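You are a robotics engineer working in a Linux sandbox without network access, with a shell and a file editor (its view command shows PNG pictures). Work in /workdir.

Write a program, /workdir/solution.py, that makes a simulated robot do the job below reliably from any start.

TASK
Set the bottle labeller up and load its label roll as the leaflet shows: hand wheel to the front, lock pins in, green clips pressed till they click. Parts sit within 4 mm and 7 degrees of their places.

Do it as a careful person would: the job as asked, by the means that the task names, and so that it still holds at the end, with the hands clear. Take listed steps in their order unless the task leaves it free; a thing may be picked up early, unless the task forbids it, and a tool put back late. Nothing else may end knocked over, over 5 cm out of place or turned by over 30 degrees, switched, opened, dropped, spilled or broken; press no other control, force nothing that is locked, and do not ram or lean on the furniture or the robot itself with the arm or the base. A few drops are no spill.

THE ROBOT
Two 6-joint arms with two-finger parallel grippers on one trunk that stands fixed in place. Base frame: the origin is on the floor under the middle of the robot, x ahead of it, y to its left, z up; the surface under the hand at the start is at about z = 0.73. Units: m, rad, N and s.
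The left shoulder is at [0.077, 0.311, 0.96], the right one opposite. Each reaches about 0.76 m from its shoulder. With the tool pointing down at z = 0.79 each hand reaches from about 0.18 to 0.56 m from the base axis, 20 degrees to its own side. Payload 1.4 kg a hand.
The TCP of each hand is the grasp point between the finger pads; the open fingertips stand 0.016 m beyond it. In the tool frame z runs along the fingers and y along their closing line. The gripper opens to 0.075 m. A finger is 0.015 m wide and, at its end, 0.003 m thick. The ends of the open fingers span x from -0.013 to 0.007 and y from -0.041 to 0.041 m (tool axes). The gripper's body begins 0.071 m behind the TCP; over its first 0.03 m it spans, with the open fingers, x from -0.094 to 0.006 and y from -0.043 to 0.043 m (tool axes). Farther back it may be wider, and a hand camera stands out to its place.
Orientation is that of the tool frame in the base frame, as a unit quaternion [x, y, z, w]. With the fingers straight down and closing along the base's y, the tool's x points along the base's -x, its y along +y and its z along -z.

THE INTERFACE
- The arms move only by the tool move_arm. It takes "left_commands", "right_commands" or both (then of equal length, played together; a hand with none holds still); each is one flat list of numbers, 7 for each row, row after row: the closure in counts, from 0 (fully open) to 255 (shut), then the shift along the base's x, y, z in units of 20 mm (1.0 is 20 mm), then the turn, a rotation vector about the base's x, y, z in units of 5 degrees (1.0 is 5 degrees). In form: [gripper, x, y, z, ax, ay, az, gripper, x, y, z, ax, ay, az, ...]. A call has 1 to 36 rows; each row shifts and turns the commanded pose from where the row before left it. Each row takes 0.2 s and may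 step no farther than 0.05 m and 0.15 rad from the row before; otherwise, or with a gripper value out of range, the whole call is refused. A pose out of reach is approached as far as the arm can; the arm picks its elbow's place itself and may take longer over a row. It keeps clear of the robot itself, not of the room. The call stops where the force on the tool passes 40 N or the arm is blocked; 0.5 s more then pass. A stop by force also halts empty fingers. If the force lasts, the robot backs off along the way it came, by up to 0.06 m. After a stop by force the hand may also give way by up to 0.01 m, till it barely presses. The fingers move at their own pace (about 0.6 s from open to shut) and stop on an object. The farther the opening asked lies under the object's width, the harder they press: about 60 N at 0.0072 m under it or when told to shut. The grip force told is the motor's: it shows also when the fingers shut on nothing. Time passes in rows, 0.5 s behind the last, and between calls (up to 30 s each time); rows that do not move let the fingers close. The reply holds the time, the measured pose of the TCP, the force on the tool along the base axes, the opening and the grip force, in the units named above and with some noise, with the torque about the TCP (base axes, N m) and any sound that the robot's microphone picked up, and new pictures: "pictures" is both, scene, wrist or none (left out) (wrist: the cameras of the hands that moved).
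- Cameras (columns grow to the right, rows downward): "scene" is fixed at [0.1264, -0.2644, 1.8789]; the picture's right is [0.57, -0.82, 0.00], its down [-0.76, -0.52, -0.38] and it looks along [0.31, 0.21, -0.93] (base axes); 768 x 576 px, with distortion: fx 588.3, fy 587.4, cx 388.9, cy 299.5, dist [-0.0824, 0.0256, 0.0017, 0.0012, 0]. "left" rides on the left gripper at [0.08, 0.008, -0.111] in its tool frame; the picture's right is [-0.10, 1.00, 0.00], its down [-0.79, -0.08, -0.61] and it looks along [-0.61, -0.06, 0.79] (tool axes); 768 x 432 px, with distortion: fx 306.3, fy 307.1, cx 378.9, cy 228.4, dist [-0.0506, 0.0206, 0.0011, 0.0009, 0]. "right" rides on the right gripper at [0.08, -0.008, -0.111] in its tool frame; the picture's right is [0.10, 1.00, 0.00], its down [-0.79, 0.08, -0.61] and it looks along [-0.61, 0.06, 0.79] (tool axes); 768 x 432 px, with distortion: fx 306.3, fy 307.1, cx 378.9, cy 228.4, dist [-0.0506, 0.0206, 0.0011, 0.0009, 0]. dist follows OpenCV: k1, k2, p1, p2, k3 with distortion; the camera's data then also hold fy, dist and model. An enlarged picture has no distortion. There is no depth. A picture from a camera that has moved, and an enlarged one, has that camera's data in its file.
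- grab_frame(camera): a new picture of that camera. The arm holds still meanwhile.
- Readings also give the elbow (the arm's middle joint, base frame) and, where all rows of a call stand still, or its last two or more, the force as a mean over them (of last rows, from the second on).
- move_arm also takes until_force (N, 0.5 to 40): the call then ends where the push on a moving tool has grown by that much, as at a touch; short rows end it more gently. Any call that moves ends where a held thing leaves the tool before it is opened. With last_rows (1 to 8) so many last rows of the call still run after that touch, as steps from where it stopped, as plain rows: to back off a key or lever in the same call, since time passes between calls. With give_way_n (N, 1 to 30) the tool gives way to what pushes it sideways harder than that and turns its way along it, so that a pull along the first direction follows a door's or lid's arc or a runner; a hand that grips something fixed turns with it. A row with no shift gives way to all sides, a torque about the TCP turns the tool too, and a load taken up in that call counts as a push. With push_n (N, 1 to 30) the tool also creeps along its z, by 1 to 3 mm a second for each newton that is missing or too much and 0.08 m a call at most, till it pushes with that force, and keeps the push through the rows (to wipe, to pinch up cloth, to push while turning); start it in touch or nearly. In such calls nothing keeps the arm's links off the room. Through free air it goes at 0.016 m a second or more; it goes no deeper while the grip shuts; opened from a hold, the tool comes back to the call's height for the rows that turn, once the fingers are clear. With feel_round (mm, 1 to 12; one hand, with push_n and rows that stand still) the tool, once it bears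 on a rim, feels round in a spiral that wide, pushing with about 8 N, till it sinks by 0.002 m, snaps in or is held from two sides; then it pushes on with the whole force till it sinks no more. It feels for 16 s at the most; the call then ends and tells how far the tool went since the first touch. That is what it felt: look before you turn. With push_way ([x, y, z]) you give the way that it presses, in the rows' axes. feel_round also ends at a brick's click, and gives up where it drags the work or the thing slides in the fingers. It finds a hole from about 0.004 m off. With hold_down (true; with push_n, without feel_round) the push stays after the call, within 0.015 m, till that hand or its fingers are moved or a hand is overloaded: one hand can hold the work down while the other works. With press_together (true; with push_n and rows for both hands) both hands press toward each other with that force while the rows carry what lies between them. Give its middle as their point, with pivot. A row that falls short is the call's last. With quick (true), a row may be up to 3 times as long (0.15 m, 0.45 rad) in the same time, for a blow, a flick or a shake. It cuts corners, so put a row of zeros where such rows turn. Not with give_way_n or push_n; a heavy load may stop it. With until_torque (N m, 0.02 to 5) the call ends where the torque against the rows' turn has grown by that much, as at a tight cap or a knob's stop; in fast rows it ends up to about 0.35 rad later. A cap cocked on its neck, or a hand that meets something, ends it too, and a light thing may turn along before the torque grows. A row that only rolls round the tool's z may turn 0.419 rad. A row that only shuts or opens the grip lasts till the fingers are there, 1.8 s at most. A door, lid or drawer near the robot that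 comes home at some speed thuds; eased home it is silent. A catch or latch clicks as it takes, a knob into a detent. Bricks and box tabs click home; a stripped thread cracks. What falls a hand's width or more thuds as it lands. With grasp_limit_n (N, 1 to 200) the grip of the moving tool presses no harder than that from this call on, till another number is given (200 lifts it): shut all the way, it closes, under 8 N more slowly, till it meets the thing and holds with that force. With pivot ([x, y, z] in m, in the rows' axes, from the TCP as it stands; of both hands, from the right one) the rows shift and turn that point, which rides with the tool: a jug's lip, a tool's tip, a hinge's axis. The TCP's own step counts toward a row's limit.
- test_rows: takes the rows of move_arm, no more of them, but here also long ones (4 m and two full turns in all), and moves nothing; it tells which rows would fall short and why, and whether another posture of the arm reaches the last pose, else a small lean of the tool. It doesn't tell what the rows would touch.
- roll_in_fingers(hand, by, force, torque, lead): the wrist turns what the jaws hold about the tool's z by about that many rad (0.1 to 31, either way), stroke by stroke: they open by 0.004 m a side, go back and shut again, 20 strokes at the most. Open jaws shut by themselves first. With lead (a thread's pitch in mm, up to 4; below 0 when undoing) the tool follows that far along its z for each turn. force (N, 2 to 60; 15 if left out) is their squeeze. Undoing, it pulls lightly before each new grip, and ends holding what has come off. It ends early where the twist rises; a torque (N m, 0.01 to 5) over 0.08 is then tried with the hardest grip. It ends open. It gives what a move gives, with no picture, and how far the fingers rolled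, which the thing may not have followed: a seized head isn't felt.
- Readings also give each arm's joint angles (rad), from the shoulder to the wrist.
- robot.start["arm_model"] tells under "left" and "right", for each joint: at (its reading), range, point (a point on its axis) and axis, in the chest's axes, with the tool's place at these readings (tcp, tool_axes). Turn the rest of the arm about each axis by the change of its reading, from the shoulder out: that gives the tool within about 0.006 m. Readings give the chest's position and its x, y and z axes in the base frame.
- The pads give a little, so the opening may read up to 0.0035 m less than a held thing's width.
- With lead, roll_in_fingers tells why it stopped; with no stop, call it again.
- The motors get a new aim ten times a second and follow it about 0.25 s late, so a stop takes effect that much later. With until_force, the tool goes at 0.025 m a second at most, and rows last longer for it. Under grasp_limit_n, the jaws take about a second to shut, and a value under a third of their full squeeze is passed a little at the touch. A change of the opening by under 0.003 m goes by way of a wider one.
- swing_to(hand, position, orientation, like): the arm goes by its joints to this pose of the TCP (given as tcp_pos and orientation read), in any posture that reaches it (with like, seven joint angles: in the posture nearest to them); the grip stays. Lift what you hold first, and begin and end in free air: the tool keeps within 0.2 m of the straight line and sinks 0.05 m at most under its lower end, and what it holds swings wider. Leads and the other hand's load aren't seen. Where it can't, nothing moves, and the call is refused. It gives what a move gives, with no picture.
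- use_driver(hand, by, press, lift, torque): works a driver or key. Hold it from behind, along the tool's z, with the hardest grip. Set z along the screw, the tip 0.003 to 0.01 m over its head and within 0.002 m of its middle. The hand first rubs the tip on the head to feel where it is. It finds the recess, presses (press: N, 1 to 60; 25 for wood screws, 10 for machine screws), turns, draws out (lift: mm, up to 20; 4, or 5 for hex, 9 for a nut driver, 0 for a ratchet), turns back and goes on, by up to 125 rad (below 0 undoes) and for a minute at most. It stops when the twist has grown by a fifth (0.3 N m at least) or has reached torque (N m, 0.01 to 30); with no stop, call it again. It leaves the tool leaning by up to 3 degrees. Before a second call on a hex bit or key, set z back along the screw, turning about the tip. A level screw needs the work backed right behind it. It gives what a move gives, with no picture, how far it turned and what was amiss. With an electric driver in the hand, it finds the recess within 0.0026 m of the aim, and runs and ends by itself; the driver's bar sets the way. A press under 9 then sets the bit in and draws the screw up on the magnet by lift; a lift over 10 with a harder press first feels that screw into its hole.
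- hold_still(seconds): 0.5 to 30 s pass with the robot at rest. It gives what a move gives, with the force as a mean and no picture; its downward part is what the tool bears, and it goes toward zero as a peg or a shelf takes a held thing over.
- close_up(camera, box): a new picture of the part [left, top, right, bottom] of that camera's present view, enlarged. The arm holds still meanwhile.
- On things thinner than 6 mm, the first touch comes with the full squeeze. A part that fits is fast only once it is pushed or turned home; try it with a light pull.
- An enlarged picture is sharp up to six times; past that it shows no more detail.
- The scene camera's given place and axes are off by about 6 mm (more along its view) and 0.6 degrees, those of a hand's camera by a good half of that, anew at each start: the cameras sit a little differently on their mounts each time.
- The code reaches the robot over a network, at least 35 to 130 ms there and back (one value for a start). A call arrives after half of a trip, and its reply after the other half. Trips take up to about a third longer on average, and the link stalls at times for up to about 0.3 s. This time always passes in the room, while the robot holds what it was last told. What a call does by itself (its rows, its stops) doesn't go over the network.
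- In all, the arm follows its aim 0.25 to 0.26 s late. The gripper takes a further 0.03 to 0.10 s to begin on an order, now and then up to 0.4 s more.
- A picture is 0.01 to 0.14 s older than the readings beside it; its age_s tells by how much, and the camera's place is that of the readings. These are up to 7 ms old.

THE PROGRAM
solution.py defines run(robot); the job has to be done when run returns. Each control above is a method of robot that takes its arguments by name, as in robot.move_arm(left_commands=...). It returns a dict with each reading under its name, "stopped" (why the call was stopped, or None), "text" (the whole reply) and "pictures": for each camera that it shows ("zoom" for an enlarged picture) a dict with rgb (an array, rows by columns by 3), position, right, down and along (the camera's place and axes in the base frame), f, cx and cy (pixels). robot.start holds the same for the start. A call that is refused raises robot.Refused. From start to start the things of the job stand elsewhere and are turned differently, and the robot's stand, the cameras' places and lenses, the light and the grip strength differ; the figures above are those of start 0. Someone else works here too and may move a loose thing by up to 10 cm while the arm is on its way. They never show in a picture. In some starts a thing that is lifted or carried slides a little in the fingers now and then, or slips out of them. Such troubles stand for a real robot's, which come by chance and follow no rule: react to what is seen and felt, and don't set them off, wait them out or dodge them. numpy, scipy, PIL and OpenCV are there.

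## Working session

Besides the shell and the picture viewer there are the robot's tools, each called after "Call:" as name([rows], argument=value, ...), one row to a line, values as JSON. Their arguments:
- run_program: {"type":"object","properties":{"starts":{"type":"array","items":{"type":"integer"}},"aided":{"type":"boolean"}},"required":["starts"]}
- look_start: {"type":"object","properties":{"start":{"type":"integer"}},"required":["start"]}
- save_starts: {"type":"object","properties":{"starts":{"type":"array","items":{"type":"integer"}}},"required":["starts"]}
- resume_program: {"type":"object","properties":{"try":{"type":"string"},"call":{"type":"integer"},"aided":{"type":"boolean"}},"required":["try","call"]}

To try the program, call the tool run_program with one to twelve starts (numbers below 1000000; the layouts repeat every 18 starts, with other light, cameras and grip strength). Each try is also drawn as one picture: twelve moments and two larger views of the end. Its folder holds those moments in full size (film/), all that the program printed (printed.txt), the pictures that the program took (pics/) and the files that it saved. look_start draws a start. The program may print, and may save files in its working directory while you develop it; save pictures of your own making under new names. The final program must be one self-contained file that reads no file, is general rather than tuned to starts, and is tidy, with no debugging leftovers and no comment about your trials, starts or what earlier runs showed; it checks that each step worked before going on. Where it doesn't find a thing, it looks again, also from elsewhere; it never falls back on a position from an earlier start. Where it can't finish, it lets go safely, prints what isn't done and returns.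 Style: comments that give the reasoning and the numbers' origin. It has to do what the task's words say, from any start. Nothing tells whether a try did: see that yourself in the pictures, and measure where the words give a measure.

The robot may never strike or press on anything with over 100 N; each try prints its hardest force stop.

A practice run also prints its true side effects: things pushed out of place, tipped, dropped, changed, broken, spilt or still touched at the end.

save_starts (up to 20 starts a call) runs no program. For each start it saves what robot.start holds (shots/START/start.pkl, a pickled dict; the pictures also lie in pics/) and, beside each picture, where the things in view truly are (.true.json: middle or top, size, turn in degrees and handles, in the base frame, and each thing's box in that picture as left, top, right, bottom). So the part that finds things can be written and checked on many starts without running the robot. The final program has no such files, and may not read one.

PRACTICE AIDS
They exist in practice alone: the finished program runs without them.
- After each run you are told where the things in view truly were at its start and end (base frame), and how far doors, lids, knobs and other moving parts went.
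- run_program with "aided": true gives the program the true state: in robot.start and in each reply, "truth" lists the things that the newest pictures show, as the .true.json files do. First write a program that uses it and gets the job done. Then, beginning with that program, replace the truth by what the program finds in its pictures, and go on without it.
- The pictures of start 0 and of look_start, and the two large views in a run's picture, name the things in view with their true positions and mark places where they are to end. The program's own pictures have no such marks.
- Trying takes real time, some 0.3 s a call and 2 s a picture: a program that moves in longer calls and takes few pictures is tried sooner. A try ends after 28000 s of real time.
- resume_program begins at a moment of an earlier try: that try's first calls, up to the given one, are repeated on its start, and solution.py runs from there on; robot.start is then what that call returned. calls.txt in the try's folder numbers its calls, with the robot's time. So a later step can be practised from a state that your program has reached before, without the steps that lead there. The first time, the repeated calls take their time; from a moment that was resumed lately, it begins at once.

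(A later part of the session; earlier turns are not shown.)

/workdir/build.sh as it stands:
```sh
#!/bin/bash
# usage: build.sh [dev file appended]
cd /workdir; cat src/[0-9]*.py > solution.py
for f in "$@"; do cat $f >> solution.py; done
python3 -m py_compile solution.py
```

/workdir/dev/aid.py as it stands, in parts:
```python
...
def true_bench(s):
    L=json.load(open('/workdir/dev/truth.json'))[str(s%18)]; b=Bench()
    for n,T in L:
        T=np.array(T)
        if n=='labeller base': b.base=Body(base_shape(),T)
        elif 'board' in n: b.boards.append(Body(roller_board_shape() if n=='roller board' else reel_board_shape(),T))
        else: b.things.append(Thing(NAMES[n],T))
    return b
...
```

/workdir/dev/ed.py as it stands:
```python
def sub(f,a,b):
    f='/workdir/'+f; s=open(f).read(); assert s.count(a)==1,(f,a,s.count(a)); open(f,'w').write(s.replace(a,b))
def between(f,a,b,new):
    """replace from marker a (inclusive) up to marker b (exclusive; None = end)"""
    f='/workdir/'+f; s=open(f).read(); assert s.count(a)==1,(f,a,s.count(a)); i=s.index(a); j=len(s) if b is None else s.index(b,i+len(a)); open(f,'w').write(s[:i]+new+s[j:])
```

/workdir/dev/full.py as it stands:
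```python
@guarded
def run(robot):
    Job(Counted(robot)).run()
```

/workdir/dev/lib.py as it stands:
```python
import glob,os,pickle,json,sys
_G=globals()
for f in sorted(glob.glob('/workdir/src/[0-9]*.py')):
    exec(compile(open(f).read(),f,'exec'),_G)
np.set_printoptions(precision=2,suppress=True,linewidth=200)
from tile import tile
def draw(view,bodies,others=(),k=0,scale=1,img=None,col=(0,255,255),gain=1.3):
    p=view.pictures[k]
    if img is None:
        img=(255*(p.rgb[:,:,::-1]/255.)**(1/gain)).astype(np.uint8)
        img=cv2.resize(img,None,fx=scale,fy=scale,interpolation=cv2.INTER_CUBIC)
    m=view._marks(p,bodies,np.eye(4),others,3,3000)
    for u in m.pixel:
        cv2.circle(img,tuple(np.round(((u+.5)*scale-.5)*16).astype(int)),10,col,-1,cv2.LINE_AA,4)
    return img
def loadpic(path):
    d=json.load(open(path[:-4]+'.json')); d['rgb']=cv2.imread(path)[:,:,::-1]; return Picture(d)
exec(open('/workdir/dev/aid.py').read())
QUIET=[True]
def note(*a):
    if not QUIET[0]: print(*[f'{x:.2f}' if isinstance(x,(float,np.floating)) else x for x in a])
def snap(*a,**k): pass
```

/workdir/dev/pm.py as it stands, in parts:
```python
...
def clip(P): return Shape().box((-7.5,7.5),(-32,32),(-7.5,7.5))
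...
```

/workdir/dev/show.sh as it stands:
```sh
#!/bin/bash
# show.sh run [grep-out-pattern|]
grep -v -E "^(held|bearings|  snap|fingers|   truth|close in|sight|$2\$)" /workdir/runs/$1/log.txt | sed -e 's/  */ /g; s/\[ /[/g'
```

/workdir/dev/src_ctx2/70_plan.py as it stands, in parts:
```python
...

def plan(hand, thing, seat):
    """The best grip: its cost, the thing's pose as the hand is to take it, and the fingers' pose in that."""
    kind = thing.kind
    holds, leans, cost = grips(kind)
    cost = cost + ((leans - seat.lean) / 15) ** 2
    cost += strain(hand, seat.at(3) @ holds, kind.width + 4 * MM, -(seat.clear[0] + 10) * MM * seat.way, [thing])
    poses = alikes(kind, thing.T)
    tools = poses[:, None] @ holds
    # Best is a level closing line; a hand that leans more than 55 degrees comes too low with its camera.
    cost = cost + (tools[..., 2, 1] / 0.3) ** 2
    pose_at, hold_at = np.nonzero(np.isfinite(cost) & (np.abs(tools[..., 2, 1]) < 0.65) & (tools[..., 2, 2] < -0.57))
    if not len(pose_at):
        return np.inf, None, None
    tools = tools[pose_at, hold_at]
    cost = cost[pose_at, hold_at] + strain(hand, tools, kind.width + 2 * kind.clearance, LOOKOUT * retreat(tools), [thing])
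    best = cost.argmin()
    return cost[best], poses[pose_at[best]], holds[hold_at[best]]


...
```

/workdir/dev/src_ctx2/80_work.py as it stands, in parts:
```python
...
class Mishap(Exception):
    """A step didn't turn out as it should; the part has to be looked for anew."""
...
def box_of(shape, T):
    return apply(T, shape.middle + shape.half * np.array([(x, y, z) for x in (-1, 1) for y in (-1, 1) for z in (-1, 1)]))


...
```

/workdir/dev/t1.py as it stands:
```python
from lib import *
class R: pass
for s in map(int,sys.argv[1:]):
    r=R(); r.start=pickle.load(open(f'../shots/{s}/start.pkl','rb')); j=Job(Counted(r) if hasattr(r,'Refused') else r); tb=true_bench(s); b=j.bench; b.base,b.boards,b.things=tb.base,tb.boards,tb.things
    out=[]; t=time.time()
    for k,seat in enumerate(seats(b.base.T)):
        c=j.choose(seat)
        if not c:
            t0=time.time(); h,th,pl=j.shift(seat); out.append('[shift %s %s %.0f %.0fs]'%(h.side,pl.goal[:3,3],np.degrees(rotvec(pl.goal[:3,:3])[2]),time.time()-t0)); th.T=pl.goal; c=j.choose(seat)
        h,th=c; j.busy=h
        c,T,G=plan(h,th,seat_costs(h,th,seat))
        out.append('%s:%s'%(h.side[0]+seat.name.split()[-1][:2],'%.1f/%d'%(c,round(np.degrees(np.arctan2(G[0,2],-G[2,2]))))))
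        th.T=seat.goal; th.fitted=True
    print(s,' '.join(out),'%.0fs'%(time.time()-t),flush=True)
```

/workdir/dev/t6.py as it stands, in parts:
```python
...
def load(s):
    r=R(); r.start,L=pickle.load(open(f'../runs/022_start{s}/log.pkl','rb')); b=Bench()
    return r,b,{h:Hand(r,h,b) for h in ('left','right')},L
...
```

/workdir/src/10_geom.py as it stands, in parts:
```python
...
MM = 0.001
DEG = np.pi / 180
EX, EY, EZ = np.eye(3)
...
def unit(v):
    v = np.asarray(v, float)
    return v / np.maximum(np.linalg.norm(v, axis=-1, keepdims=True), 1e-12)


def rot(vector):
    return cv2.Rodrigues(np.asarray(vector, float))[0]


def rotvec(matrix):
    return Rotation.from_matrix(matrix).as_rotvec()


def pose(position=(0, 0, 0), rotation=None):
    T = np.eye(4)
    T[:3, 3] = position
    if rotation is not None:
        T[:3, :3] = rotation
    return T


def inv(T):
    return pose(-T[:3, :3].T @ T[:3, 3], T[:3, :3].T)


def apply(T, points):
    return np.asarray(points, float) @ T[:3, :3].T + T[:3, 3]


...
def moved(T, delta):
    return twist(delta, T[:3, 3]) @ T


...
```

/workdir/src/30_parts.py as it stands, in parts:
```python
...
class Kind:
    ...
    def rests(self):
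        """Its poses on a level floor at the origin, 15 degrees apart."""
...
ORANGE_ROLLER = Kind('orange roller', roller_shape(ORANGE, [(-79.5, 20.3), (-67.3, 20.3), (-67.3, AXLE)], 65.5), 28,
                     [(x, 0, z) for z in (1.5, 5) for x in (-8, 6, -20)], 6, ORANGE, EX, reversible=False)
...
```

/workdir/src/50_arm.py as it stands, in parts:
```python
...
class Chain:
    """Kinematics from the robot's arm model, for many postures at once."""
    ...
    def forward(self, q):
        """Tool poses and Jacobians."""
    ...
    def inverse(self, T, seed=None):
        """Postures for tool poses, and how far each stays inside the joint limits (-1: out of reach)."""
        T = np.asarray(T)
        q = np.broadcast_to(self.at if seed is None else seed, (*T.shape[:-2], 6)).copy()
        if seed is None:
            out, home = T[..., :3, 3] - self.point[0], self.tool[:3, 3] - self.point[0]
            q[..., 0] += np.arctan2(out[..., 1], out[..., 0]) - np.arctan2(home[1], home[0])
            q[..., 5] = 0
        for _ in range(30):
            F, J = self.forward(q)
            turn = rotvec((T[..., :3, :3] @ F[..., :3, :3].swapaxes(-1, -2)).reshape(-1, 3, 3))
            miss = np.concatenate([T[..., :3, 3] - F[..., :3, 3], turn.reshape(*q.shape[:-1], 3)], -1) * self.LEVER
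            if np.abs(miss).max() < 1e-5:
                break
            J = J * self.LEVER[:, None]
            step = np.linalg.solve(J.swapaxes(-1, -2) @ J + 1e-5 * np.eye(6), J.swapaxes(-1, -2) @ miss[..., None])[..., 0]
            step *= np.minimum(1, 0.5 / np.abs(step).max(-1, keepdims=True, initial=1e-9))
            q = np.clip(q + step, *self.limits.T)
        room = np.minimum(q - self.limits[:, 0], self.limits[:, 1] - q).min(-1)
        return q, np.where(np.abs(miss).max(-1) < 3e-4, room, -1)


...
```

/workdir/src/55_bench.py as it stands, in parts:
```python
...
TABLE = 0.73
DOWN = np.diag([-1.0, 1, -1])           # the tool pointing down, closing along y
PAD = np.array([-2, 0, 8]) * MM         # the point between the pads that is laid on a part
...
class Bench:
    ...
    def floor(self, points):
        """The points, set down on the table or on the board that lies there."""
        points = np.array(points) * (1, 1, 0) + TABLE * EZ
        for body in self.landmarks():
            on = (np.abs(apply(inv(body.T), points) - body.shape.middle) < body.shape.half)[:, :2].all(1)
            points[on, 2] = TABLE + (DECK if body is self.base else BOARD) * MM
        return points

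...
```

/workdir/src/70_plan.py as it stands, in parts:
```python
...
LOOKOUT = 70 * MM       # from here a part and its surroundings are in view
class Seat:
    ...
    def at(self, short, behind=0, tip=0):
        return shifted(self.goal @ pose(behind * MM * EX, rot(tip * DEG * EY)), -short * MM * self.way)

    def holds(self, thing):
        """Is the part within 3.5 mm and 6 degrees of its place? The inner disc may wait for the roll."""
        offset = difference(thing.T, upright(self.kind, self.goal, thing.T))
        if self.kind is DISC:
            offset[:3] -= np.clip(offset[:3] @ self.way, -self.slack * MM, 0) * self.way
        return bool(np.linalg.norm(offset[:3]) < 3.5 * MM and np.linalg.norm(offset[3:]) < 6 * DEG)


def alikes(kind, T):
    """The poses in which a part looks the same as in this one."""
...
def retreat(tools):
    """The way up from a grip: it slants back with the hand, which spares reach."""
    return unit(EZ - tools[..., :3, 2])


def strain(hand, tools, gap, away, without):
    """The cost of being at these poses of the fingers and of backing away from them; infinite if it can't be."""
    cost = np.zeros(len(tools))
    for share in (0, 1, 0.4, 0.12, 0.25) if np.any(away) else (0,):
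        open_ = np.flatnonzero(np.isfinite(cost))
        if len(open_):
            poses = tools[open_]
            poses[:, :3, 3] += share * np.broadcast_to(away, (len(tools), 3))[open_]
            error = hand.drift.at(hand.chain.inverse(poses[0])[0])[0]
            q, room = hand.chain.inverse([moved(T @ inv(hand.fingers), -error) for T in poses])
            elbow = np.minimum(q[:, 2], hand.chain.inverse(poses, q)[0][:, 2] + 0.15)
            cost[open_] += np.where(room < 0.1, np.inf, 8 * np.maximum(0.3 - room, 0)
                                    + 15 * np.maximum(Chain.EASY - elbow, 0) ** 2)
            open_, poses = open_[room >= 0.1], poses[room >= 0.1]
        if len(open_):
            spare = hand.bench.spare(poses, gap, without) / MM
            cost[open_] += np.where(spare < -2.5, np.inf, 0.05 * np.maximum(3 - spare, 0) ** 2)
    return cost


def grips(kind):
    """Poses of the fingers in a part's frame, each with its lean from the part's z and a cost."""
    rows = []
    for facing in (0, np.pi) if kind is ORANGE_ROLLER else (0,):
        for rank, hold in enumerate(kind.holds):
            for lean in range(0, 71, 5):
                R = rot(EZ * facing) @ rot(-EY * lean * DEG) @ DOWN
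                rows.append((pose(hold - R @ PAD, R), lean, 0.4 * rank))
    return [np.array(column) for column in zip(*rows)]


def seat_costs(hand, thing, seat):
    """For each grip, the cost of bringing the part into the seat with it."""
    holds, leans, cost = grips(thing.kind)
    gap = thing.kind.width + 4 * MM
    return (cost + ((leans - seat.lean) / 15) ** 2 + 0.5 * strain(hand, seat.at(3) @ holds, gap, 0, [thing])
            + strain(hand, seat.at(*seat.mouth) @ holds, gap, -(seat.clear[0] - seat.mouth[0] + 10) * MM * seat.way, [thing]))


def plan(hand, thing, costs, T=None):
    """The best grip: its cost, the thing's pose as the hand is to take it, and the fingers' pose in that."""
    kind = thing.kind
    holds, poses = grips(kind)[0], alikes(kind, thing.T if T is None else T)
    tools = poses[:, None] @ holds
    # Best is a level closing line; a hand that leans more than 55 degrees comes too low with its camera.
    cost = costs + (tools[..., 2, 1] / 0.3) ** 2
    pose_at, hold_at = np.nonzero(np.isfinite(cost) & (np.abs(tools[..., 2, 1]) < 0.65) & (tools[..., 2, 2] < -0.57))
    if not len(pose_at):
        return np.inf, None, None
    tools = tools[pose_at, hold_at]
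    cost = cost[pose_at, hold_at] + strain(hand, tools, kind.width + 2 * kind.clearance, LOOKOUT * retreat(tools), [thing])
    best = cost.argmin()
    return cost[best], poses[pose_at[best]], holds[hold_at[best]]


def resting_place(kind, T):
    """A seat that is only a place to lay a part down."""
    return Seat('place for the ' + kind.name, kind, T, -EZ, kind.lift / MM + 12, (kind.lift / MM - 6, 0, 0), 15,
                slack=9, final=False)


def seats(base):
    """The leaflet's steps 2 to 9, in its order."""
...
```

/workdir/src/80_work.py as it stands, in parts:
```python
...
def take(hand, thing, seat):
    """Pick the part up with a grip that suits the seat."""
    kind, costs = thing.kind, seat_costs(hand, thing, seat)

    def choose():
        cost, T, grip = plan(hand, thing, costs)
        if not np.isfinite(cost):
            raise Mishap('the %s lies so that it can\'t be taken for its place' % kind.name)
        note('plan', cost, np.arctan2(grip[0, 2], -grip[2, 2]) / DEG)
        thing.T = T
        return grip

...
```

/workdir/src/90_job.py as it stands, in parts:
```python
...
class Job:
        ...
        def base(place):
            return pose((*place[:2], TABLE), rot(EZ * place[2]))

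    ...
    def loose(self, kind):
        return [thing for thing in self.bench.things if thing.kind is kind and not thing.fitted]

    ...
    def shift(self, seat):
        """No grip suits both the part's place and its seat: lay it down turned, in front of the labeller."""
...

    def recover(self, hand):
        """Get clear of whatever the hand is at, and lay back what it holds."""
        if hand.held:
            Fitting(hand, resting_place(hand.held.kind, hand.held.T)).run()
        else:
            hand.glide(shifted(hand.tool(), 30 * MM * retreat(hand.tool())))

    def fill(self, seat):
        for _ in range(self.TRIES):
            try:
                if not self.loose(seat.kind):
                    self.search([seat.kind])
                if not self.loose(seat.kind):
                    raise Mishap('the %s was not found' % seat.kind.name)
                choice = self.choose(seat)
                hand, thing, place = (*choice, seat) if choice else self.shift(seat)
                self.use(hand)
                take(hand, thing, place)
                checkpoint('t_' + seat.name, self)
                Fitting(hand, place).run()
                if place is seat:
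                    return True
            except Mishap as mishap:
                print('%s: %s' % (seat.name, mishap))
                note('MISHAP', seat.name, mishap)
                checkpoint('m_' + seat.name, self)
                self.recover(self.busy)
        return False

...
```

```bash
cd /workdir; cat /tmp/o1 /tmp/o2 | tail -n +1 | cut -c1-260; kill -- -$(cat /tmp/bash_jobs.1000/9fdbe662791b/pid); sleep 1; cd dev; OMP_NUM_THREADS=1 OPENBLAS_NUM_THREADS=1 timeout 200 python3 -m cProfile -s cumtime t1.py 0 | head -45
```

```text
0 rpl:0.0/30 rpl:0.0/30 rro:0.0/30 rro:0.0/30 rpl:0.0/25 rcl:1.0/35 rcl:0.8/30 ldi:0.2/40 lro:0.0/30 lsp:1.0/25 ldi:0.0/30 lpi:0.0/30 lpi:0.0/30 81s
1 rpl:0.0/30 rpl:0.0/30 rro:0.0/30 rro:0.1/25 rpl:0.0/25 rcl:1.0/35 rcl:3.0/25 ldi:0.2/40 lro:0.0/30 lsp:0.0/30 ldi:0.0/30 lpi:0.0/30 lpi:0.0/30 74s
2 rpl:0.0/30 rpl:0.0/30 rro:0.4/30 rro:5.4/10 rpl:0.0/25 rcl:1.1/35 rcl:0.9/30 ldi:0.2/40 lro:0.0/30 lsp:0.0/30 ldi:0.0/30 lpi:0.0/30 lpi:0.0/30 68s
3 rpl:0.0/30 rpl:0.2/35 rro:1.3/25 rro:0.0/30 rpl:0.0/25 rcl:0.1/30 rcl:0.6/35 ldi:0.2/40 lro:0.0/30 rsp:0.0/30 ldi:0.0/30 lpi:0.1/30 lpi:1.7/45 75s
4 rpl:0.0/30 rpl:0.0/30 rro:0.0/30 rro:0.0/30 rpl:0.0/25 rcl:1.0/35 rcl:0.8/30 ldi:0.2/40 lro:0.0/30 lsp:0.0/30 ldi:0.0/30 lpi:0.0/30 lpi:0.0/30 76s
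5 rpl:0.0/30 rpl:0.2/35 rro:0.0/30 rro:0.0/30 rpl:0.0/25 rcl:0.1/30 rcl:0.9/30 ldi:0.2/40 lro:0.0/30 lsp:6.5/40 ldi:0.0/30 lpi:0.1/30 lpi:1.7/45 79s
6 rpl:0.0/30 rpl:0.0/30 rro:0.0/30 rro:9.2/10 rpl:0.0/25 rcl:1.1/35 rcl:0.9/30 ldi:0.2/40 lro:0.0/25 lsp:2.3/25 ldi:0.0/30 lpi:0.0/30 lpi:0.0/30 84s
7 rpl:0.0/30 rpl:0.0/30 rro:0.0/30 rro:0.0/25 rpl:0.0/25 rcl:1.0/35 rcl:0.8/30 ldi:0.2/40 lro:0.0/30 lsp:2.9/20 ldi:0.0/30 lpi:0.0/30 lpi:0.0/30 88s
9 rpl:0.2/35 rpl:0.0/30 rro:0.0/30 rro:0.0/30 rpl:0.0/25 rcl:1.5/40 rcl:0.1/30 ldi:0.2/40 lro:0.0/30 lsp:0.9/35 ldi:0.0/30 lpi:0.0/30 lpi:0.0/30 75s
10 rpl:0.0/30 rpl:0.0/30 rro:0.0/30 rro:0.0/30 rpl:0.0/25 rcl:0.9/35 rcl:0.3/20 ldi:0.2/40 lro:0.0/30 lsp:0.1/25 ldi:0.0/30 lpi:0.0/30 lpi:0.0/30 79s
11 rpl:0.0/30 rpl:0.0/30 rro:0.0/30 rro:4.1/10 rpl:0.0/25 rcl:1.0/35 rcl:0.3/20 ldi:0.2/40 lro:0.0/30 lsp:0.0/30 ldi:0.0/30 lpi:0.0/30 lpi:0.0/30 66s
12 rpl:0.0/30 rpl:0.0/30 rro:1.3/25 rro:0.2/30 rpl:0.0/25 rcl:0.8/30 rcl:0.8/30 ldi:0.2/40 lro:0.0/25 lsp:0.2/35 ldi:0.0/30 lpi:0.0/30 lpi:0.3/35 70s
0 rpl:0.0/30 rpl:0.0/30 rro:0.0/30 rro:0.0/30 rpl:0.0/25 rcl:1.0/35 rcl:0.8/30 ldi:0.2/40 lro:0.0/30 lsp:1.0/25 ldi:0.0/30 lpi:0.0/30 lpi:0.0/30 68s
         4943027 function calls (4926793 primitive calls) in 70.539 seconds

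   Ordered by: cumulative time

   ncalls  tottime  percall  cumtime  percall filename:lineno(function)
    522/1    0.029    0.000   70.541   70.541 {built-in method builtins.exec}
        1    0.002    0.002   70.541   70.541 t1.py:1(<module>)
      136    0.375    0.003   66.683    0.490 70_plan.py:51(strain)
       13    0.001    0.000   42.525    3.271 90_job.py:75(choose)
       47    0.023    0.000   37.638    0.801 70_plan.py:90(plan)
      432    0.531    0.001   36.836    0.085 55_bench.py:80(spare)
      432    8.216    0.019   36.067    0.083 55_bench.py:70(room)
       47    0.006    0.000   29.971    0.638 70_plan.py:82(seat_costs)
     1332    3.924    0.003   26.230    0.020 50_arm.py:36(inverse)
     6912    5.945    0.001   15.028    0.002 20_shape.py:131(distance)
   148149   14.324    0.000   14.324    0.000 {method 'reduce' of 'numpy.ufunc' objects}
    15388    7.597    0.000   11.319    0.001 50_arm.py:21(forward)
    71014    0.212    0.000    8.206    0.000 {method 'max' of 'numpy.ndarray' objects}
    71215    0.089    0.000    7.996    0.000 _methods.py:41(_amax)
    14496    3.280    0.000    7.830    0.001 10_geom.py:32(rotvec)
     6912    6.907    0.001    6.915    0.001 10_geom.py:48(apply)
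    35912    0.067    0.000    5.099    0.000 _methods.py:66(_all)
     6912    0.074    0.000    4.955    0.001 {method 'all' of 'numpy.ndarray' objects}
       71    0.015    0.000    4.808    0.068 __init__.py:1(<module>)
    16149    1.199    0.000    3.425    0.000 numeric.py:1556(cross)
    629/1    0.019    0.000    2.690    2.690 <frozen importlib._bootstrap>:1349(_find_and_load)
    627/1    0.011    0.000    2.690    2.690 <frozen importlib._bootstrap>:1304(_find_and_load_unlocked)
    600/1    0.010    0.000    2.690    2.690 <frozen importlib._bootstrap>:911(_load_unlocked)
    490/1    0.009    0.000    2.690    2.690 <frozen importlib._bootstrap_external>:1017(exec_module)
   1474/3    0.007    0.000    2.689    0.896 <frozen importlib._bootstrap>:480(_call_with_frames_removed)
        1    0.001    0.001    2.684    2.684 lib.py:1(<module>)
    14500    1.428    0.000    2.554    0.000 numeric.py:2373(isclose)
        1    0.000    0.000    2.207    2.207 10_geom.py:1(<module>)
    13443    1.427    0.000    2.000    0.000 _linalg.py:382(solve)
    48849    0.549    0.000    1.960    0.000 numeric.py:1482(moveaxis)
    23044    0.163    0.000    1.711    0.000 10_geom.py:67(moved)
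    23044    0.368    0.000    1.548    0.000 10_geom.py:56(twist)
     6912    0.081    0.000    1.358    0.000 fromnumeric.py:3190(min)
   103902    0.942    0.000    1.289    0.000 _twodim_base_impl.py:176(eye)
     7113    0.149    0.000    1.286    0.000 fromnumeric.py:69(_wrapreduction)
    31459    0.089    0.000    1.249    0.000 10_geom.py:28(rot)
   499/99    0.003    0.000    1.218    0.012 {built-in method builtins.__import__}
  500/229    0.004    0.000    1.191    0.005 <frozen importlib._bootstrap>:1398(_handle_fromlist)
   105062    0.809    0.000    1.190    0.000 numeric.py:1420(normalize_axis_tuple)
```

```bash
cd /workdir; PYTHONPATH=dev python3 - <<'E'
from ed import *
between('src/50_arm.py','        for _ in range(30):\n            F, J','        room = np.minimum(q - self.limits','''        for _ in range(30):
            F, J = self.forward(q)
            R = T[..., :3, :3] @ F[..., :3, :3].swapaxes(-1, -2)
            sine = (R - R.swapaxes(-1, -2))[..., [2, 0, 1], [1, 2, 0]]
            angle = np.arctan2(np.linalg.norm(sine, axis=-1), np.einsum('...ii', R) - 1)
            miss = np.concatenate([T[..., :3, 3] - F[..., :3, 3], unit(sine) * angle[..., None]], -1) * self.LEVER
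            J = J * self.LEVER[:, None]
            step = np.linalg.solve(J.swapaxes(-1, -2) @ J + 1e-5 * np.eye(6), J.swapaxes(-1, -2) @ miss[..., None])[..., 0]
            step *= np.minimum(1, 0.5 / np.abs(step).max(-1, keepdims=True, initial=1e-9))
            q, before = np.clip(q + step, *self.limits.T), q
            if np.abs(q - before).max() < 1e-4:
                break
''')
between('src/70_plan.py','def strain(','def resting_place','''def strain(hand, tools, gap, away, without):
    """The cost of being at these poses of the fingers and of backing away from them; infinite if it can't be."""
    cost = np.zeros(len(tools))
    for share in (0, 1, 0.4, 0.12, 0.25) if np.any(away) else (0,):
        open_ = np.flatnonzero(np.isfinite(cost))
        if len(open_):
            poses = tools[open_]
            poses[:, :3, 3] += share * np.broadcast_to(away, (len(tools), 3))[open_]
            ideal, _ = hand.chain.inverse(poses)
            error = hand.drift.at(np.median(ideal, axis=0))[0]
            q, room = hand.chain.inverse([moved(T @ inv(hand.fingers), -error) for T in poses], ideal)
            elbow = np.minimum(q[:, 2], ideal[:, 2] + 0.15)
            cost[open_] += np.where(room < 0.1, np.inf, 8 * np.maximum(0.3 - room, 0)
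                                    + 15 * np.maximum(Chain.EASY - elbow, 0) ** 2)
            open_, poses = open_[room >= 0.1], poses[room >= 0.1]
        if len(open_):
            spare = hand.bench.spare(poses, gap, without) / MM
            cost[open_] += np.where(spare < -2.5, np.inf, 0.05 * np.maximum(3 - spare, 0) ** 2)
    return cost


def grips(kind):
    """Poses of the fingers in a part's frame, each with its lean from the part's z and a cost."""
    rows = []
    for facing in (0, np.pi) if kind is ORANGE_ROLLER else (0,):
        for rank, hold in enumerate(kind.holds):
            for lean in range(0, 71, 5):
                R = rot(EZ * facing) @ rot(-EY * lean * DEG) @ DOWN
                rows.append((pose(hold - R @ PAD, R), lean, 0.4 * rank))
    return [np.array(column) for column in zip(*rows)]


def plan(hand, thing, seat, T=None, limit=np.inf):
    """The best grip for taking the thing, from where it is or from T, and bringing it into the seat:
    its cost, the thing's pose as the hand is to take it, and the fingers' pose in that."""
    kind = thing.kind
    (holds, leans, cost), poses = grips(kind), alikes(kind, thing.T if T is None else T)
    tools = poses[:, None] @ holds
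    # Best is a level closing line; a hand that leans more than 55 degrees comes too low with its camera.
    cost = cost + ((leans - seat.lean) / 15) ** 2 + (tools[..., 2, 1] / 0.3) ** 2
    cost[(np.abs(tools[..., 2, 1]) > 0.65) | (tools[..., 2, 2] > -0.57)] = np.inf
    seating, best = np.full(len(holds), np.nan), (np.inf, None, None)
    gap, back = kind.width + 4 * MM, -(seat.clear[0] - seat.mouth[0] + 10) * MM * seat.way
    while cost.min() < min(best[0], limit):         # the most promising ones first
        pose_at, hold_at = np.unravel_index(np.argsort(cost, axis=None)[:16], cost.shape)
        new = np.unique(hold_at[np.isnan(seating[hold_at])])
        if len(new):
            seating[new] = (0.5 * strain(hand, seat.at(3) @ holds[new], gap, 0, [thing])
                            + strain(hand, seat.at(*seat.mouth) @ holds[new], gap, back, [thing]))
            cost[:, new] += seating[new]
            continue
        taking = tools[pose_at, hold_at]
        total = cost[pose_at, hold_at] + strain(hand, taking, kind.width + 2 * kind.clearance, LOOKOUT * retreat(taking), [thing])
        cost[pose_at, hold_at], k = np.inf, total.argmin()
        if total[k] < best[0]:
            best = total[k], poses[pose_at[k]], holds[hold_at[k]]
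    return best


''')
sub('src/80_work.py','    kind, costs = thing.kind, seat_costs(hand, thing, seat)\n','    kind = thing.kind\n')
sub('src/80_work.py','plan(hand, thing, costs)','plan(hand, thing, seat)')
between('src/90_job.py','    def choose(','    def recover','''    def choose(self, seat, things, T=None):
        """The hand and the part for which the step is the easiest, and its cost."""
        best = np.inf, None, None
        for hand in sorted(self.hands, key=lambda hand: abs(hand.chain.point[0, 1] - seat.goal[1, 3])):
            for thing in things:
                # The hand looks and reaches in from the front, so the part in front goes first.
                extra = 20 * (thing.T[0, 3] - min(other.T[0, 3] for other in things)) + 0.5 * (hand is not self.busy)
                cost = plan(hand, thing, seat, T, best[0] - extra)[0] + extra
                best = min(best, (cost, hand, thing), key=lambda way: way[0])
        return best

    def detour(self, seat, things):
        """A place in front of the labeller where a part can be laid down turned, to be taken anew."""
        bench, best = self.bench, (np.inf, None, None, None)
        for thing in things:
            for y in (-0.1, 0.1, 0):
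                spot = bench.floor([apply(bench.base.T, (-0.15, y, 0))])[0]
                for T in (shifted(rest, spot) for rest in thing.kind.rests()[::2]):
                    if best[0] > 3 and bench.room(box_of(thing.shape, T) * (1, 1, 0) + (TABLE + 0.02) * EZ, [thing]).min() > 0.01:
                        later, place = self.choose(seat, [thing], T)[0], resting_place(thing.kind, T)
                        if later < best[0]:
                            cost, hand, _ = self.choose(place, [thing])
                            best = min(best, (cost + later, hand, thing, place), key=lambda way: way[0])
        return best

    def route(self, seat):
        """Which hand takes which part where. A part for which no grip suits its seat makes a detour."""
        things = self.loose(seat.kind)
        way = *self.choose(seat, things), seat
        if way[0] > 12:
            way = min(way, self.detour(seat, things), key=lambda way: way[0] + 6 * (way[3] is not seat))
        note('route', seat.name, way[0], way[1] and way[1].side, way[3] and way[3].name)
        if not np.isfinite(way[0]):
            raise Mishap('the %s lies so that no hand can take it' % seat.kind.name)
        return way[1:]

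''')
sub('src/90_job.py','''                choice = self.choose(seat)
                hand, thing, place = (*choice, seat) if choice else self.shift(seat)
''','''                hand, thing, place = self.route(seat)
''')
E
cat > dev/t1.py <<'E'
from lib import *
class R: pass
for s in map(int,sys.argv[1:]):
    r=R(); r.start=pickle.load(open(f'../shots/{s}/start.pkl','rb')); j=Job(r); tb=true_bench(s); b=j.bench; b.base,b.boards,b.things=tb.base,tb.boards,tb.things
    out=[]; t=time.time()
    for k,seat in enumerate(seats(b.base.T)):
        t0=time.time(); h,th,pl=j.route(seat)
        if pl is not seat:
            out.append('[shift %s %s %.0f %.0fs]'%(h.side,pl.goal[:3,3],np.degrees(rotvec(pl.goal[:3,:3])[2]),time.time()-t0)); th.T=pl.goal; h,th,pl=j.route(seat)
        j.busy=h
        c,T,G=plan(h,th,seat)
        out.append('%s:%s'%(h.side[0]+seat.name.split()[-1][:2],'%.1f/%d'%(c,round(np.degrees(np.arctan2(G[0,2],-G[2,2]))))))
        th.T=seat.goal; th.fitted=True
    print(s,' '.join(out),'%.0fs'%(time.time()-t),flush=True)
E
cd dev; export OMP_NUM_THREADS=1 OPENBLAS_NUM_THREADS=1; (timeout 400 python3 t1.py 0 8 15 6 > /tmp/o1 2>&1 &  timeout 400 python3 t1.py 13 14 16 17 >/tmp/o2 2>&1; wait); cat /tmp/o1 /tmp/o2
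```

```text
0 rpl:0.0/30 rpl:0.0/30 rro:0.0/30 rro:0.0/30 rpl:0.0/25 rcl:1.0/35 rcl:0.8/30 ldi:0.2/40 lro:0.0/30 lsp:1.0/25 ldi:0.0/30 lpi:0.0/30 lpi:0.0/30 18s
8 rpl:0.2/35 rpl:0.0/30 rro:0.0/25 rro:0.0/30 rpl:0.0/25 rcl:1.5/40 rcl:0.8/30 ldi:0.2/40 lro:0.0/30 lsp:0.0/30 ldi:0.0/30 lpi:0.0/30 lpi:0.0/30 14s
15 rpl:0.0/30 rpl:0.1/30 rro:1.1/25 rro:0.0/30 rpl:0.0/25 rcl:1.3/30 rcl:0.3/20 ldi:0.2/40 lro:0.0/30 lsp:0.2/35 ldi:0.0/30 lpi:0.0/30 lpi:0.3/35 14s
6 rpl:0.0/30 rpl:0.0/30 rro:0.0/30 rro:9.2/10 rpl:0.0/25 rcl:1.1/35 rcl:0.9/30 ldi:0.2/40 lro:0.0/25 lsp:2.3/25 ldi:0.0/30 lpi:0.0/30 lpi:0.0/30 29s
13 rpl:0.0/30 rpl:0.1/30 rro:0.0/30 [shift right [ 0.4 -0.2  0.8] 90 27s] rro:0.0/30 rpl:0.0/25 rcl:0.9/30 rcl:0.9/30 ldi:0.2/40 lro:0.0/30 lsp:1.3/45 ldi:0.0/30 lpi:0.1/30 lpi:1.7/45 50s
14 rpl:0.0/30 rpl:0.0/30 rro:0.0/30 rro:0.0/30 rpl:0.0/25 rcl:1.1/35 rcl:1.4/30 ldi:0.2/40 lro:0.0/30 lsp:0.0/30 ldi:0.0/30 lpi:0.0/30 lpi:0.0/30 12s
16 rpl:0.0/30 rpl:0.0/30 rro:1.4/20 rro:0.1/25 rpl:0.0/25 rcl:0.3/35 rcl:0.8/30 ldi:0.2/40 lro:0.0/30 lsp:0.1/30 ldi:0.0/30 lpi:0.0/30 lpi:0.0/30 17s
17 rpl:0.0/30 rpl:0.6/40 rro:0.0/30 rro:0.0/30 rpl:0.0/25 rcl:0.1/30 rcl:0.8/30 ldi:0.2/40 lro:0.0/30 lsp:1.4/45 ldi:0.0/30 lpi:0.1/30 lpi:1.7/45 18s
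```

```bash
cd /workdir; ./build.sh dev/aid.py dev/full.py
```

```text
(no output)
```

Call:
run_program(starts=[0,1,13,3], aided=true)

```text
start 0: the program ran to its end; ended at 1512 s after 1172 calls; force stops 0; side effects: none; picture: runs/023_start0/film.png
truly, at the start (base frame, m): yellow guide disc middle [0.345, 0.457, 0.772], turned -91.0 degrees; yellow guide disc middle [0.425, 0.456, 0.772], turned -91.0 degrees; label roll middle [0.363, 0.352, 0.766], turned -91.0 degrees; blue take-up spool middle [0.585, 0.304, 0.755], turned 19.0 degrees; red lock pin middle [0.535, 0.479, 0.77], turned -91.0 degrees; red lock pin middle [0.535, 0.424, 0.77], turned -91.0 degrees; side plate middle [0.5, -0.28, 0.765], turned -90.0 degrees; side plate middle [0.558, -0.28, 0.765], turned -90.0 degrees; orange drive roller middle [0.391, -0.275, 0.755], turned -85.0 degrees; black roller middle [0.392, -0.386, 0.744], turned 110.0 degrees; white peel plate middle [0.38, -0.173, 0.756], turned -90.0 degrees; green axle clip middle [0.5, -0.177, 0.745], turned -90.0 degrees; green axle clip middle [0.558, -0.177, 0.745], turned -90.0 degrees; reel board middle [0.449, 0.406, 0.748], turned -91.0 degrees; pink cleaning cloth middle [0.38, 0.673, 0.755]; roller board middle [0.44, -0.245, 0.74], turned -90.0 degrees
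truly, at the end (base frame, m): yellow guide disc middle [0.494, 0.193, 0.814], turned -90.0 degrees; yellow guide disc middle [0.446, 0.193, 0.814], turned -90.0 degrees; label roll middle [0.47, 0.193, 0.814], turned -90.0 degrees; blue take-up spool middle [0.47, 0.11, 0.814], turned 90.0 degrees; red lock pin middle [0.434, 0.111, 0.831], turned -67.0 degrees; red lock pin middle [0.434, 0.194, 0.831], turned -43.0 degrees; side plate middle [0.526, -0.02, 0.767], turned -90.0 degrees; side plate middle [0.414, -0.02, 0.767], turned -90.0 degrees; orange drive roller middle [0.462, -0.048, 0.781], turned -90.0 degrees; black roller middle [0.47, -0.008, 0.781], turned 90.0 degrees; white peel plate middle [0.469, 0.025, 0.781], turned -91.0 degrees; green axle clip middle [0.526, -0.028, 0.797], turned -90.0 degrees; green axle clip middle [0.414, -0.028, 0.797], turned -90.0 degrees; reel board middle [0.449, 0.405, 0.748], turned -91.0 degrees; roller board middle [0.44, -0.245, 0.74], turned -90.0 degrees; pink cleaning cloth middle [0.38, 0.673, 0.755]
black roller: the black roller is not where it was
black roller: the black roller is not where it was
left lock pin: the lock pin does not go in

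start 1: the program ran to its end; ended at 865 s after 540 calls; force stops 0; side effects: none; picture: runs/023_start1/film.png
truly, at the start (base frame, m): yellow guide disc middle [0.389, 0.324, 0.772], turned -87.0 degrees; yellow guide disc middle [0.469, 0.327, 0.772], turned -87.0 degrees; label roll middle [0.489, 0.235, 0.767], turned -153.0 degrees; blue take-up spool middle [0.34, 0.108, 0.75], turned 167.0 degrees; red lock pin middle [0.578, 0.357, 0.77], turned -87.0 degrees; red lock pin middle [0.58, 0.302, 0.77], turned -87.0 degrees; side plate middle [0.55, -0.38, 0.765], turned -90.0 degrees; side plate middle [0.608, -0.38, 0.765], turned -90.0 degrees; orange drive roller middle [0.48, -0.45, 0.752], turned 155.0 degrees; black roller middle [0.351, -0.05, 0.744], turned 19.0 degrees; white peel plate middle [0.43, -0.273, 0.756], turned -90.0 degrees; green axle clip middle [0.55, -0.277, 0.745], turned -90.0 degrees; green axle clip middle [0.614, -0.247, 0.745], turned 59.0 degrees; labeller base middle [0.52, -0.025, 0.782], turned -90.0 degrees; reel board middle [0.496, 0.278, 0.748], turned -87.0 degrees; roller board middle [0.49, -0.345, 0.74], turned -90.0 degrees
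truly, at the end (base frame, m): yellow guide disc middle [0.389, 0.324, 0.772], turned -87.0 degrees; yellow guide disc middle [0.469, 0.327, 0.772], turned -87.0 degrees; label roll middle [0.489, 0.235, 0.767], turned -153.0 degrees; blue take-up spool middle [0.34, 0.108, 0.75], turned 167.0 degrees; red lock pin middle [0.578, 0.357, 0.77], turned -87.0 degrees; red lock pin middle [0.58, 0.302, 0.77], turned -87.0 degrees; side plate middle [0.576, -0.12, 0.767], turned -90.0 degrees; side plate middle [0.464, -0.12, 0.767], turned -90.0 degrees; orange drive roller middle [0.512, -0.148, 0.781], turned -90.0 degrees; black roller middle [0.519, -0.109, 0.781], turned -90.0 degrees; white peel plate middle [0.52, -0.075, 0.781], turned -90.0 degrees; green axle clip middle [0.576, -0.128, 0.797], turned -90.0 degrees; green axle clip middle [0.614, -0.247, 0.745], turned 58.0 degrees; pink cleaning cloth middle [0.43, 0.573, 0.755]; roller board middle [0.49, -0.345, 0.74], turned -90.0 degrees; reel board middle [0.496, 0.278, 0.748], turned -87.0 degrees
black roller: the black roller is not seen in the fingers
front clip: the green clip lies so that no hand can take it
front clip: the green clip lies so that no hand can take it
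front clip: the green clip lies so that no hand can take it
front clip: the green clip lies so that no hand can take it
front clip: the green clip lies so that no hand can take it
front clip: the green clip lies so that no hand can take it
front clip: the green clip lies so that no hand can take it
front clip: the green clip lies so that no hand can take it
Not done: the front clip and what follows it.

start 13: the program ran to its end; ended at 1092 s after 642 calls; force stops 0; side effects: none; picture: runs/023_start13/film.png
truly, at the start (base frame, m): yellow guide disc middle [0.387, 0.252, 0.772], turned -89.0 degrees; yellow guide disc middle [0.467, 0.253, 0.772], turned -89.0 degrees; label roll middle [0.409, 0.147, 0.766], turned -89.0 degrees; blue take-up spool middle [0.481, 0.156, 0.758], turned -61.0 degrees; red lock pin middle [0.577, 0.28, 0.77], turned -89.0 degrees; red lock pin middle [0.578, 0.225, 0.77], turned -89.0 degrees; side plate middle [0.536, -0.482, 0.765], turned -88.0 degrees; side plate middle [0.594, -0.48, 0.765], turned -88.0 degrees; orange drive roller middle [0.443, -0.56, 0.752], turned 30.0 degrees; black roller middle [0.363, -0.296, 0.744], turned 176.0 degrees; white peel plate middle [0.413, -0.378, 0.756], turned -88.0 degrees; green axle clip middle [0.533, -0.379, 0.745], turned -88.0 degrees; green axle clip middle [0.591, -0.377, 0.745], turned -88.0 degrees; pink cleaning cloth middle [0.43, 0.473, 0.755]; washing tray middle [0.52, 0.47, 0.742], turned -90.0 degrees; reel board middle [0.493, 0.203, 0.748], turned -89.0 degrees
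truly, at the end (base frame, m): yellow guide disc middle [0.539, -0.007, 0.814], turned -90.0 degrees; yellow guide disc middle [0.467, 0.253, 0.772], turned -89.0 degrees; label roll middle [0.409, 0.147, 0.766], turned -89.0 degrees; blue take-up spool middle [0.481, 0.156, 0.758], turned -61.0 degrees; red lock pin middle [0.577, 0.28, 0.77], turned -89.0 degrees; red lock pin middle [0.578, 0.225, 0.77], turned -89.0 degrees; side plate middle [0.576, -0.22, 0.767], turned -90.0 degrees; side plate middle [0.464, -0.22, 0.767], turned -90.0 degrees; orange drive roller middle [0.512, -0.248, 0.781], turned -90.0 degrees; black roller middle [0.52, -0.208, 0.781], turned 89.0 degrees; white peel plate middle [0.52, -0.175, 0.781], turned -90.0 degrees; green axle clip middle [0.464, -0.228, 0.797], turned -90.0 degrees; green axle clip middle [0.576, -0.228, 0.797], turned -90.0 degrees; pink cleaning cloth middle [0.43, 0.473, 0.755]; roller board middle [0.474, -0.448, 0.74], turned -88.0 degrees; washing tray middle [0.52, 0.47, 0.742], turned -90.0 degrees
black roller: the black roller is not seen in the fingers
front clip: the green clip is not where it was
label roll: the label roll is not where it was
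label roll: the label roll lies so that no hand can take it
label roll: the label roll lies so that no hand can take it
label roll: the label roll lies so that no hand can take it
label roll: the label roll lies so that no hand can take it
label roll: the label roll lies so that no hand can take it
label roll: the label roll lies so that no hand can take it
label roll: the label roll lies so that no hand can take it
Not done: the label roll and what follows it.

start 3: the program ran to its end; ended at 1629 s after 1194 calls; force stops 0; side effects: lb pin1 is still touched; picture: runs/023_start3/film.png
truly, at the start (base frame, m): yellow guide disc middle [0.428, 0.287, 0.772], turned -94.0 degrees; yellow guide disc middle [0.508, 0.281, 0.772], turned -94.0 degrees; label roll middle [0.467, 0.175, 0.766], turned 66.0 degrees; blue take-up spool middle [0.37, -0.001, 0.75], turned -44.0 degrees; red lock pin middle [0.619, 0.297, 0.77], turned -94.0 degrees; red lock pin middle [0.615, 0.242, 0.77], turned -94.0 degrees; side plate middle [0.55, -0.48, 0.765], turned -90.0 degrees; side plate middle [0.608, -0.48, 0.765], turned -90.0 degrees; orange drive roller middle [0.394, -0.592, 0.747], turned -54.0 degrees; black roller middle [0.318, -0.442, 0.744], turned 0.0 degrees; white peel plate middle [0.43, -0.373, 0.756], turned -90.0 degrees; green axle clip middle [0.539, -0.345, 0.745], turned 77.0 degrees; green axle clip middle [0.615, -0.351, 0.745], turned 135.0 degrees; labeller base middle [0.52, -0.125, 0.782], turned -90.0 degrees; roller board middle [0.49, -0.445, 0.74], turned -90.0 degrees; reel board middle [0.529, 0.229, 0.748], turned -94.0 degrees
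truly, at the end (base frame, m): yellow guide disc middle [0.544, -0.007, 0.814], turned -90.0 degrees; yellow guide disc middle [0.495, -0.007, 0.814], turned -91.0 degrees; label roll middle [0.52, -0.007, 0.814], turned 90.0 degrees; blue take-up spool middle [0.52, -0.09, 0.814], turned -90.0 degrees; red lock pin middle [0.617, 0.298, 0.77], turned -94.0 degrees; red lock pin middle [0.604, 0.246, 0.805], turned -93.0 degrees; side plate middle [0.576, -0.22, 0.767], turned -90.0 degrees; side plate middle [0.464, -0.22, 0.767], turned -90.0 degrees; orange drive roller middle [0.512, -0.248, 0.781], turned -91.0 degrees; black roller middle [0.52, -0.208, 0.781], turned 89.0 degrees; white peel plate middle [0.519, -0.175, 0.781], turned -90.0 degrees; green axle clip middle [0.576, -0.228, 0.797], turned 90.0 degrees; green axle clip middle [0.464, -0.228, 0.797], turned 90.0 degrees; reel board middle [0.527, 0.229, 0.748], turned -94.0 degrees; green cleaning cloth middle [0.611, 0.474, 0.754]; washing tray middle [0.52, 0.47, 0.742], turned -90.0 degrees
black roller: the black roller is not where it was
black roller: the black roller is not seen in the fingers
left lock pin: the lock pin is not seen in the fingers
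left lock pin: the lock pin is not seen in the fingers
left lock pin: the lock pin is not seen in the fingers
CRASH
```

```bash
cd /workdir; dev/show.sh 023_start0 "  candidate|shoved|line up|engaged|locate|" | cut -c1-150 | head -120
```

```text
BASE [477.6 73.8 730. ] [0. 0. -0.6]
FOUND spool [603.3 300.6 752.6]
FOUND black roller [586.8 519.7 747.4]
FOUND label roll [376.1 352.5 765.2]
FOUND peel plate [325.6 442.4 744. ]
FOUND orange roller [405.4 -274.7 752.7]
FOUND green clip [502. -185.1 751. ]
FOUND green clip [565. -177.1 747.3]
== checkpoint survey call 52 t 213.60
route rear side plate 0.03 right rear side plate
plan 0.03 30.00
plan 0.02 30.00
gap 30.80 59.60
== checkpoint t_rear_side_plate call 81 t 263.20
seen [-1.2 -0.3 -0.6 -0.2 5.7 0. ]
FINAL rear side plate [-0. -0.2 0.3 -0.2 -0.4 -0.3]
== checkpoint p_rear_side_plate call 117 t 299.30
route front side plate 0.02 right front side plate
plan 0.02 30.00
plan 0.02 30.00
gap 30.50 60.20
== checkpoint t_front_side_plate call 138 t 327.20
seen [-1.5 -0.3 -0.7 0.1 5. 0.2]
FINAL front side plate [-1. -0.2 0.9 -0.1 -0.5 -0.1]
== checkpoint p_front_side_plate call 181 t 367.80
route black roller 2.23 left black roller
plan 1.73 30.00
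MISHAP black roller the black roller is not where it was
== checkpoint m_black_roller call 185 t 383.60
FOUND black roller [397.7 -387.7 739.6]
route black roller 0.95 right black roller
plan 0.95 25.00
FOUND black roller [323.3 -449.7 742.4]
MISHAP black roller the black roller is not where it was
== checkpoint m_black_roller call 202 t 416.50
route black roller 0.16 right black roller
plan 0.16 25.00
plan 0.04 25.00
gap 27.40 60.00
== checkpoint t_black_roller call 221 t 445.20
seen [7.6 -0.2 -0.6 -0. 3.2 0.2]
seen [-0.3 -0.2 -0.4 -0. 0.4 -0.1]
FINAL black roller [-1.3 -0.7 -0.8 -0. -0.3 -0.1]
== checkpoint p_black_roller call 336 t 566.70
route orange roller 1.68 right place for the orange roller
plan 1.66 0.00
plan 0.00 15.00
gap 27.20 60.10
== checkpoint t_orange_roller call 351 t 615.00
seen [-1.4 6.9 -1. -0. 0.8 -0.1]
FINAL place for the orange roller [-5.7 -4.3 -3.9 -2.9 -1.7 -0.1]
route orange roller 0.02 right orange roller
plan 0.02 30.00
plan 0.02 30.00
gap 27.50 59.60
== checkpoint t_orange_roller call 393 t 662.10
seen [-0.5 -0.1 -0.3 -0. 0.2 0.1]
FINAL orange roller [-1.9 -0. -0.5 -0. -0.2 -0.4]
== checkpoint p_orange_roller call 465 t 732.40
route peel plate 1.15 right peel plate
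plan 0.00 25.00
plan 0.00 25.00
gap 2.90 60.10
== checkpoint t_peel_plate call 482 t 753.70
seen [-1.1 0.5 2. 0. -1.1 0.2]
FINAL peel plate [-1.3 -0.1 0.1 0. -0.1 -0.1]
== checkpoint p_peel_plate call 542 t 812.50
route rear clip 0.98 right rear clip
plan 0.98 35.00
plan 1.03 35.00
gap 62.60 59.90
== checkpoint t_rear_clip call 560 t 836.10
seen [0.6 -0.4 1.7 0.7 0.1 0.4]
FINAL rear clip [1.1 -0.6 1.2 0.2 -1.4 -0.2]
HEARD 'snap'
press 1.50 [0.1, 0.0, 3.9] [-5.3 0.5 -0.4]
PRESSED True [533.1 -29.6 796.4]
== checkpoint p_rear_clip call 655 t 929.70
route front clip 0.72 right front clip
plan 0.72 25.00
plan 0.76 25.00
gap 63.00 59.40
== checkpoint t_front_clip call 670 t 948.90
seen [0.4 0.5 3.6 -0.4 -2.7 -0.1]
FINAL front clip [0.5 -0. 1.3 0.5 -1.6 0.3]
HEARD 'snap'
press 1.50 [3.9, 3.0, 4.9] [0.1 -1.8 -0.1]
PRESSED True [420.9 -28.2 796.4]
== checkpoint p_front_clip call 713 t 996.40
route inner disc 0.67 left inner disc
plan 0.17 40.00
plan 0.17 40.00
gap 67.10 59.30
== checkpoint t_inner_disc call 730 t 1023.00
seen [-5.4 -0.6 -0.9 -0. -0.2 -0.7]
FINAL inner disc [-5.8 -0.3 -1.1 -0. -1.5 -0.1]
== checkpoint p_inner_disc call 756 t 1055.20
route label roll 0.02 left label roll
plan 0.02 30.00
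plan 0.02 30.00
gap 55.40 60.20
== checkpoint t_label_roll call 771 t 1075.70
seen [-0.2 0.1 1.1 0. -0.4 0.1]
FINAL label roll [-0.3 0. -0.4 -0. -1.2 -0. ]
== checkpoint p_label_roll call 804 t 1111.30
route spool 1.29 left spool
plan 1.29 30.00
plan 0.94 30.00
gap 31.50 60.00
== checkpoint t_spool call 827 t 1141.10
seen [-1. 0.1 0.2 0. -0.2 0. ]
FINAL spool [0.1 0. -1.2 -0. -0.1 -0.2]
== checkpoint p_spool call 860 t 1179.20
route outer disc 0.02 left outer disc
plan 0.02 30.00
plan 0.02 30.00
gap 66.80 60.00
== checkpoint t_outer_disc call 873 t 1199.00
seen [0.4 0.3 0.2 0. 0.2 0.5]
FINAL outer disc [-1. -0.2 -1.1 -0. -0.4 0.6]
```

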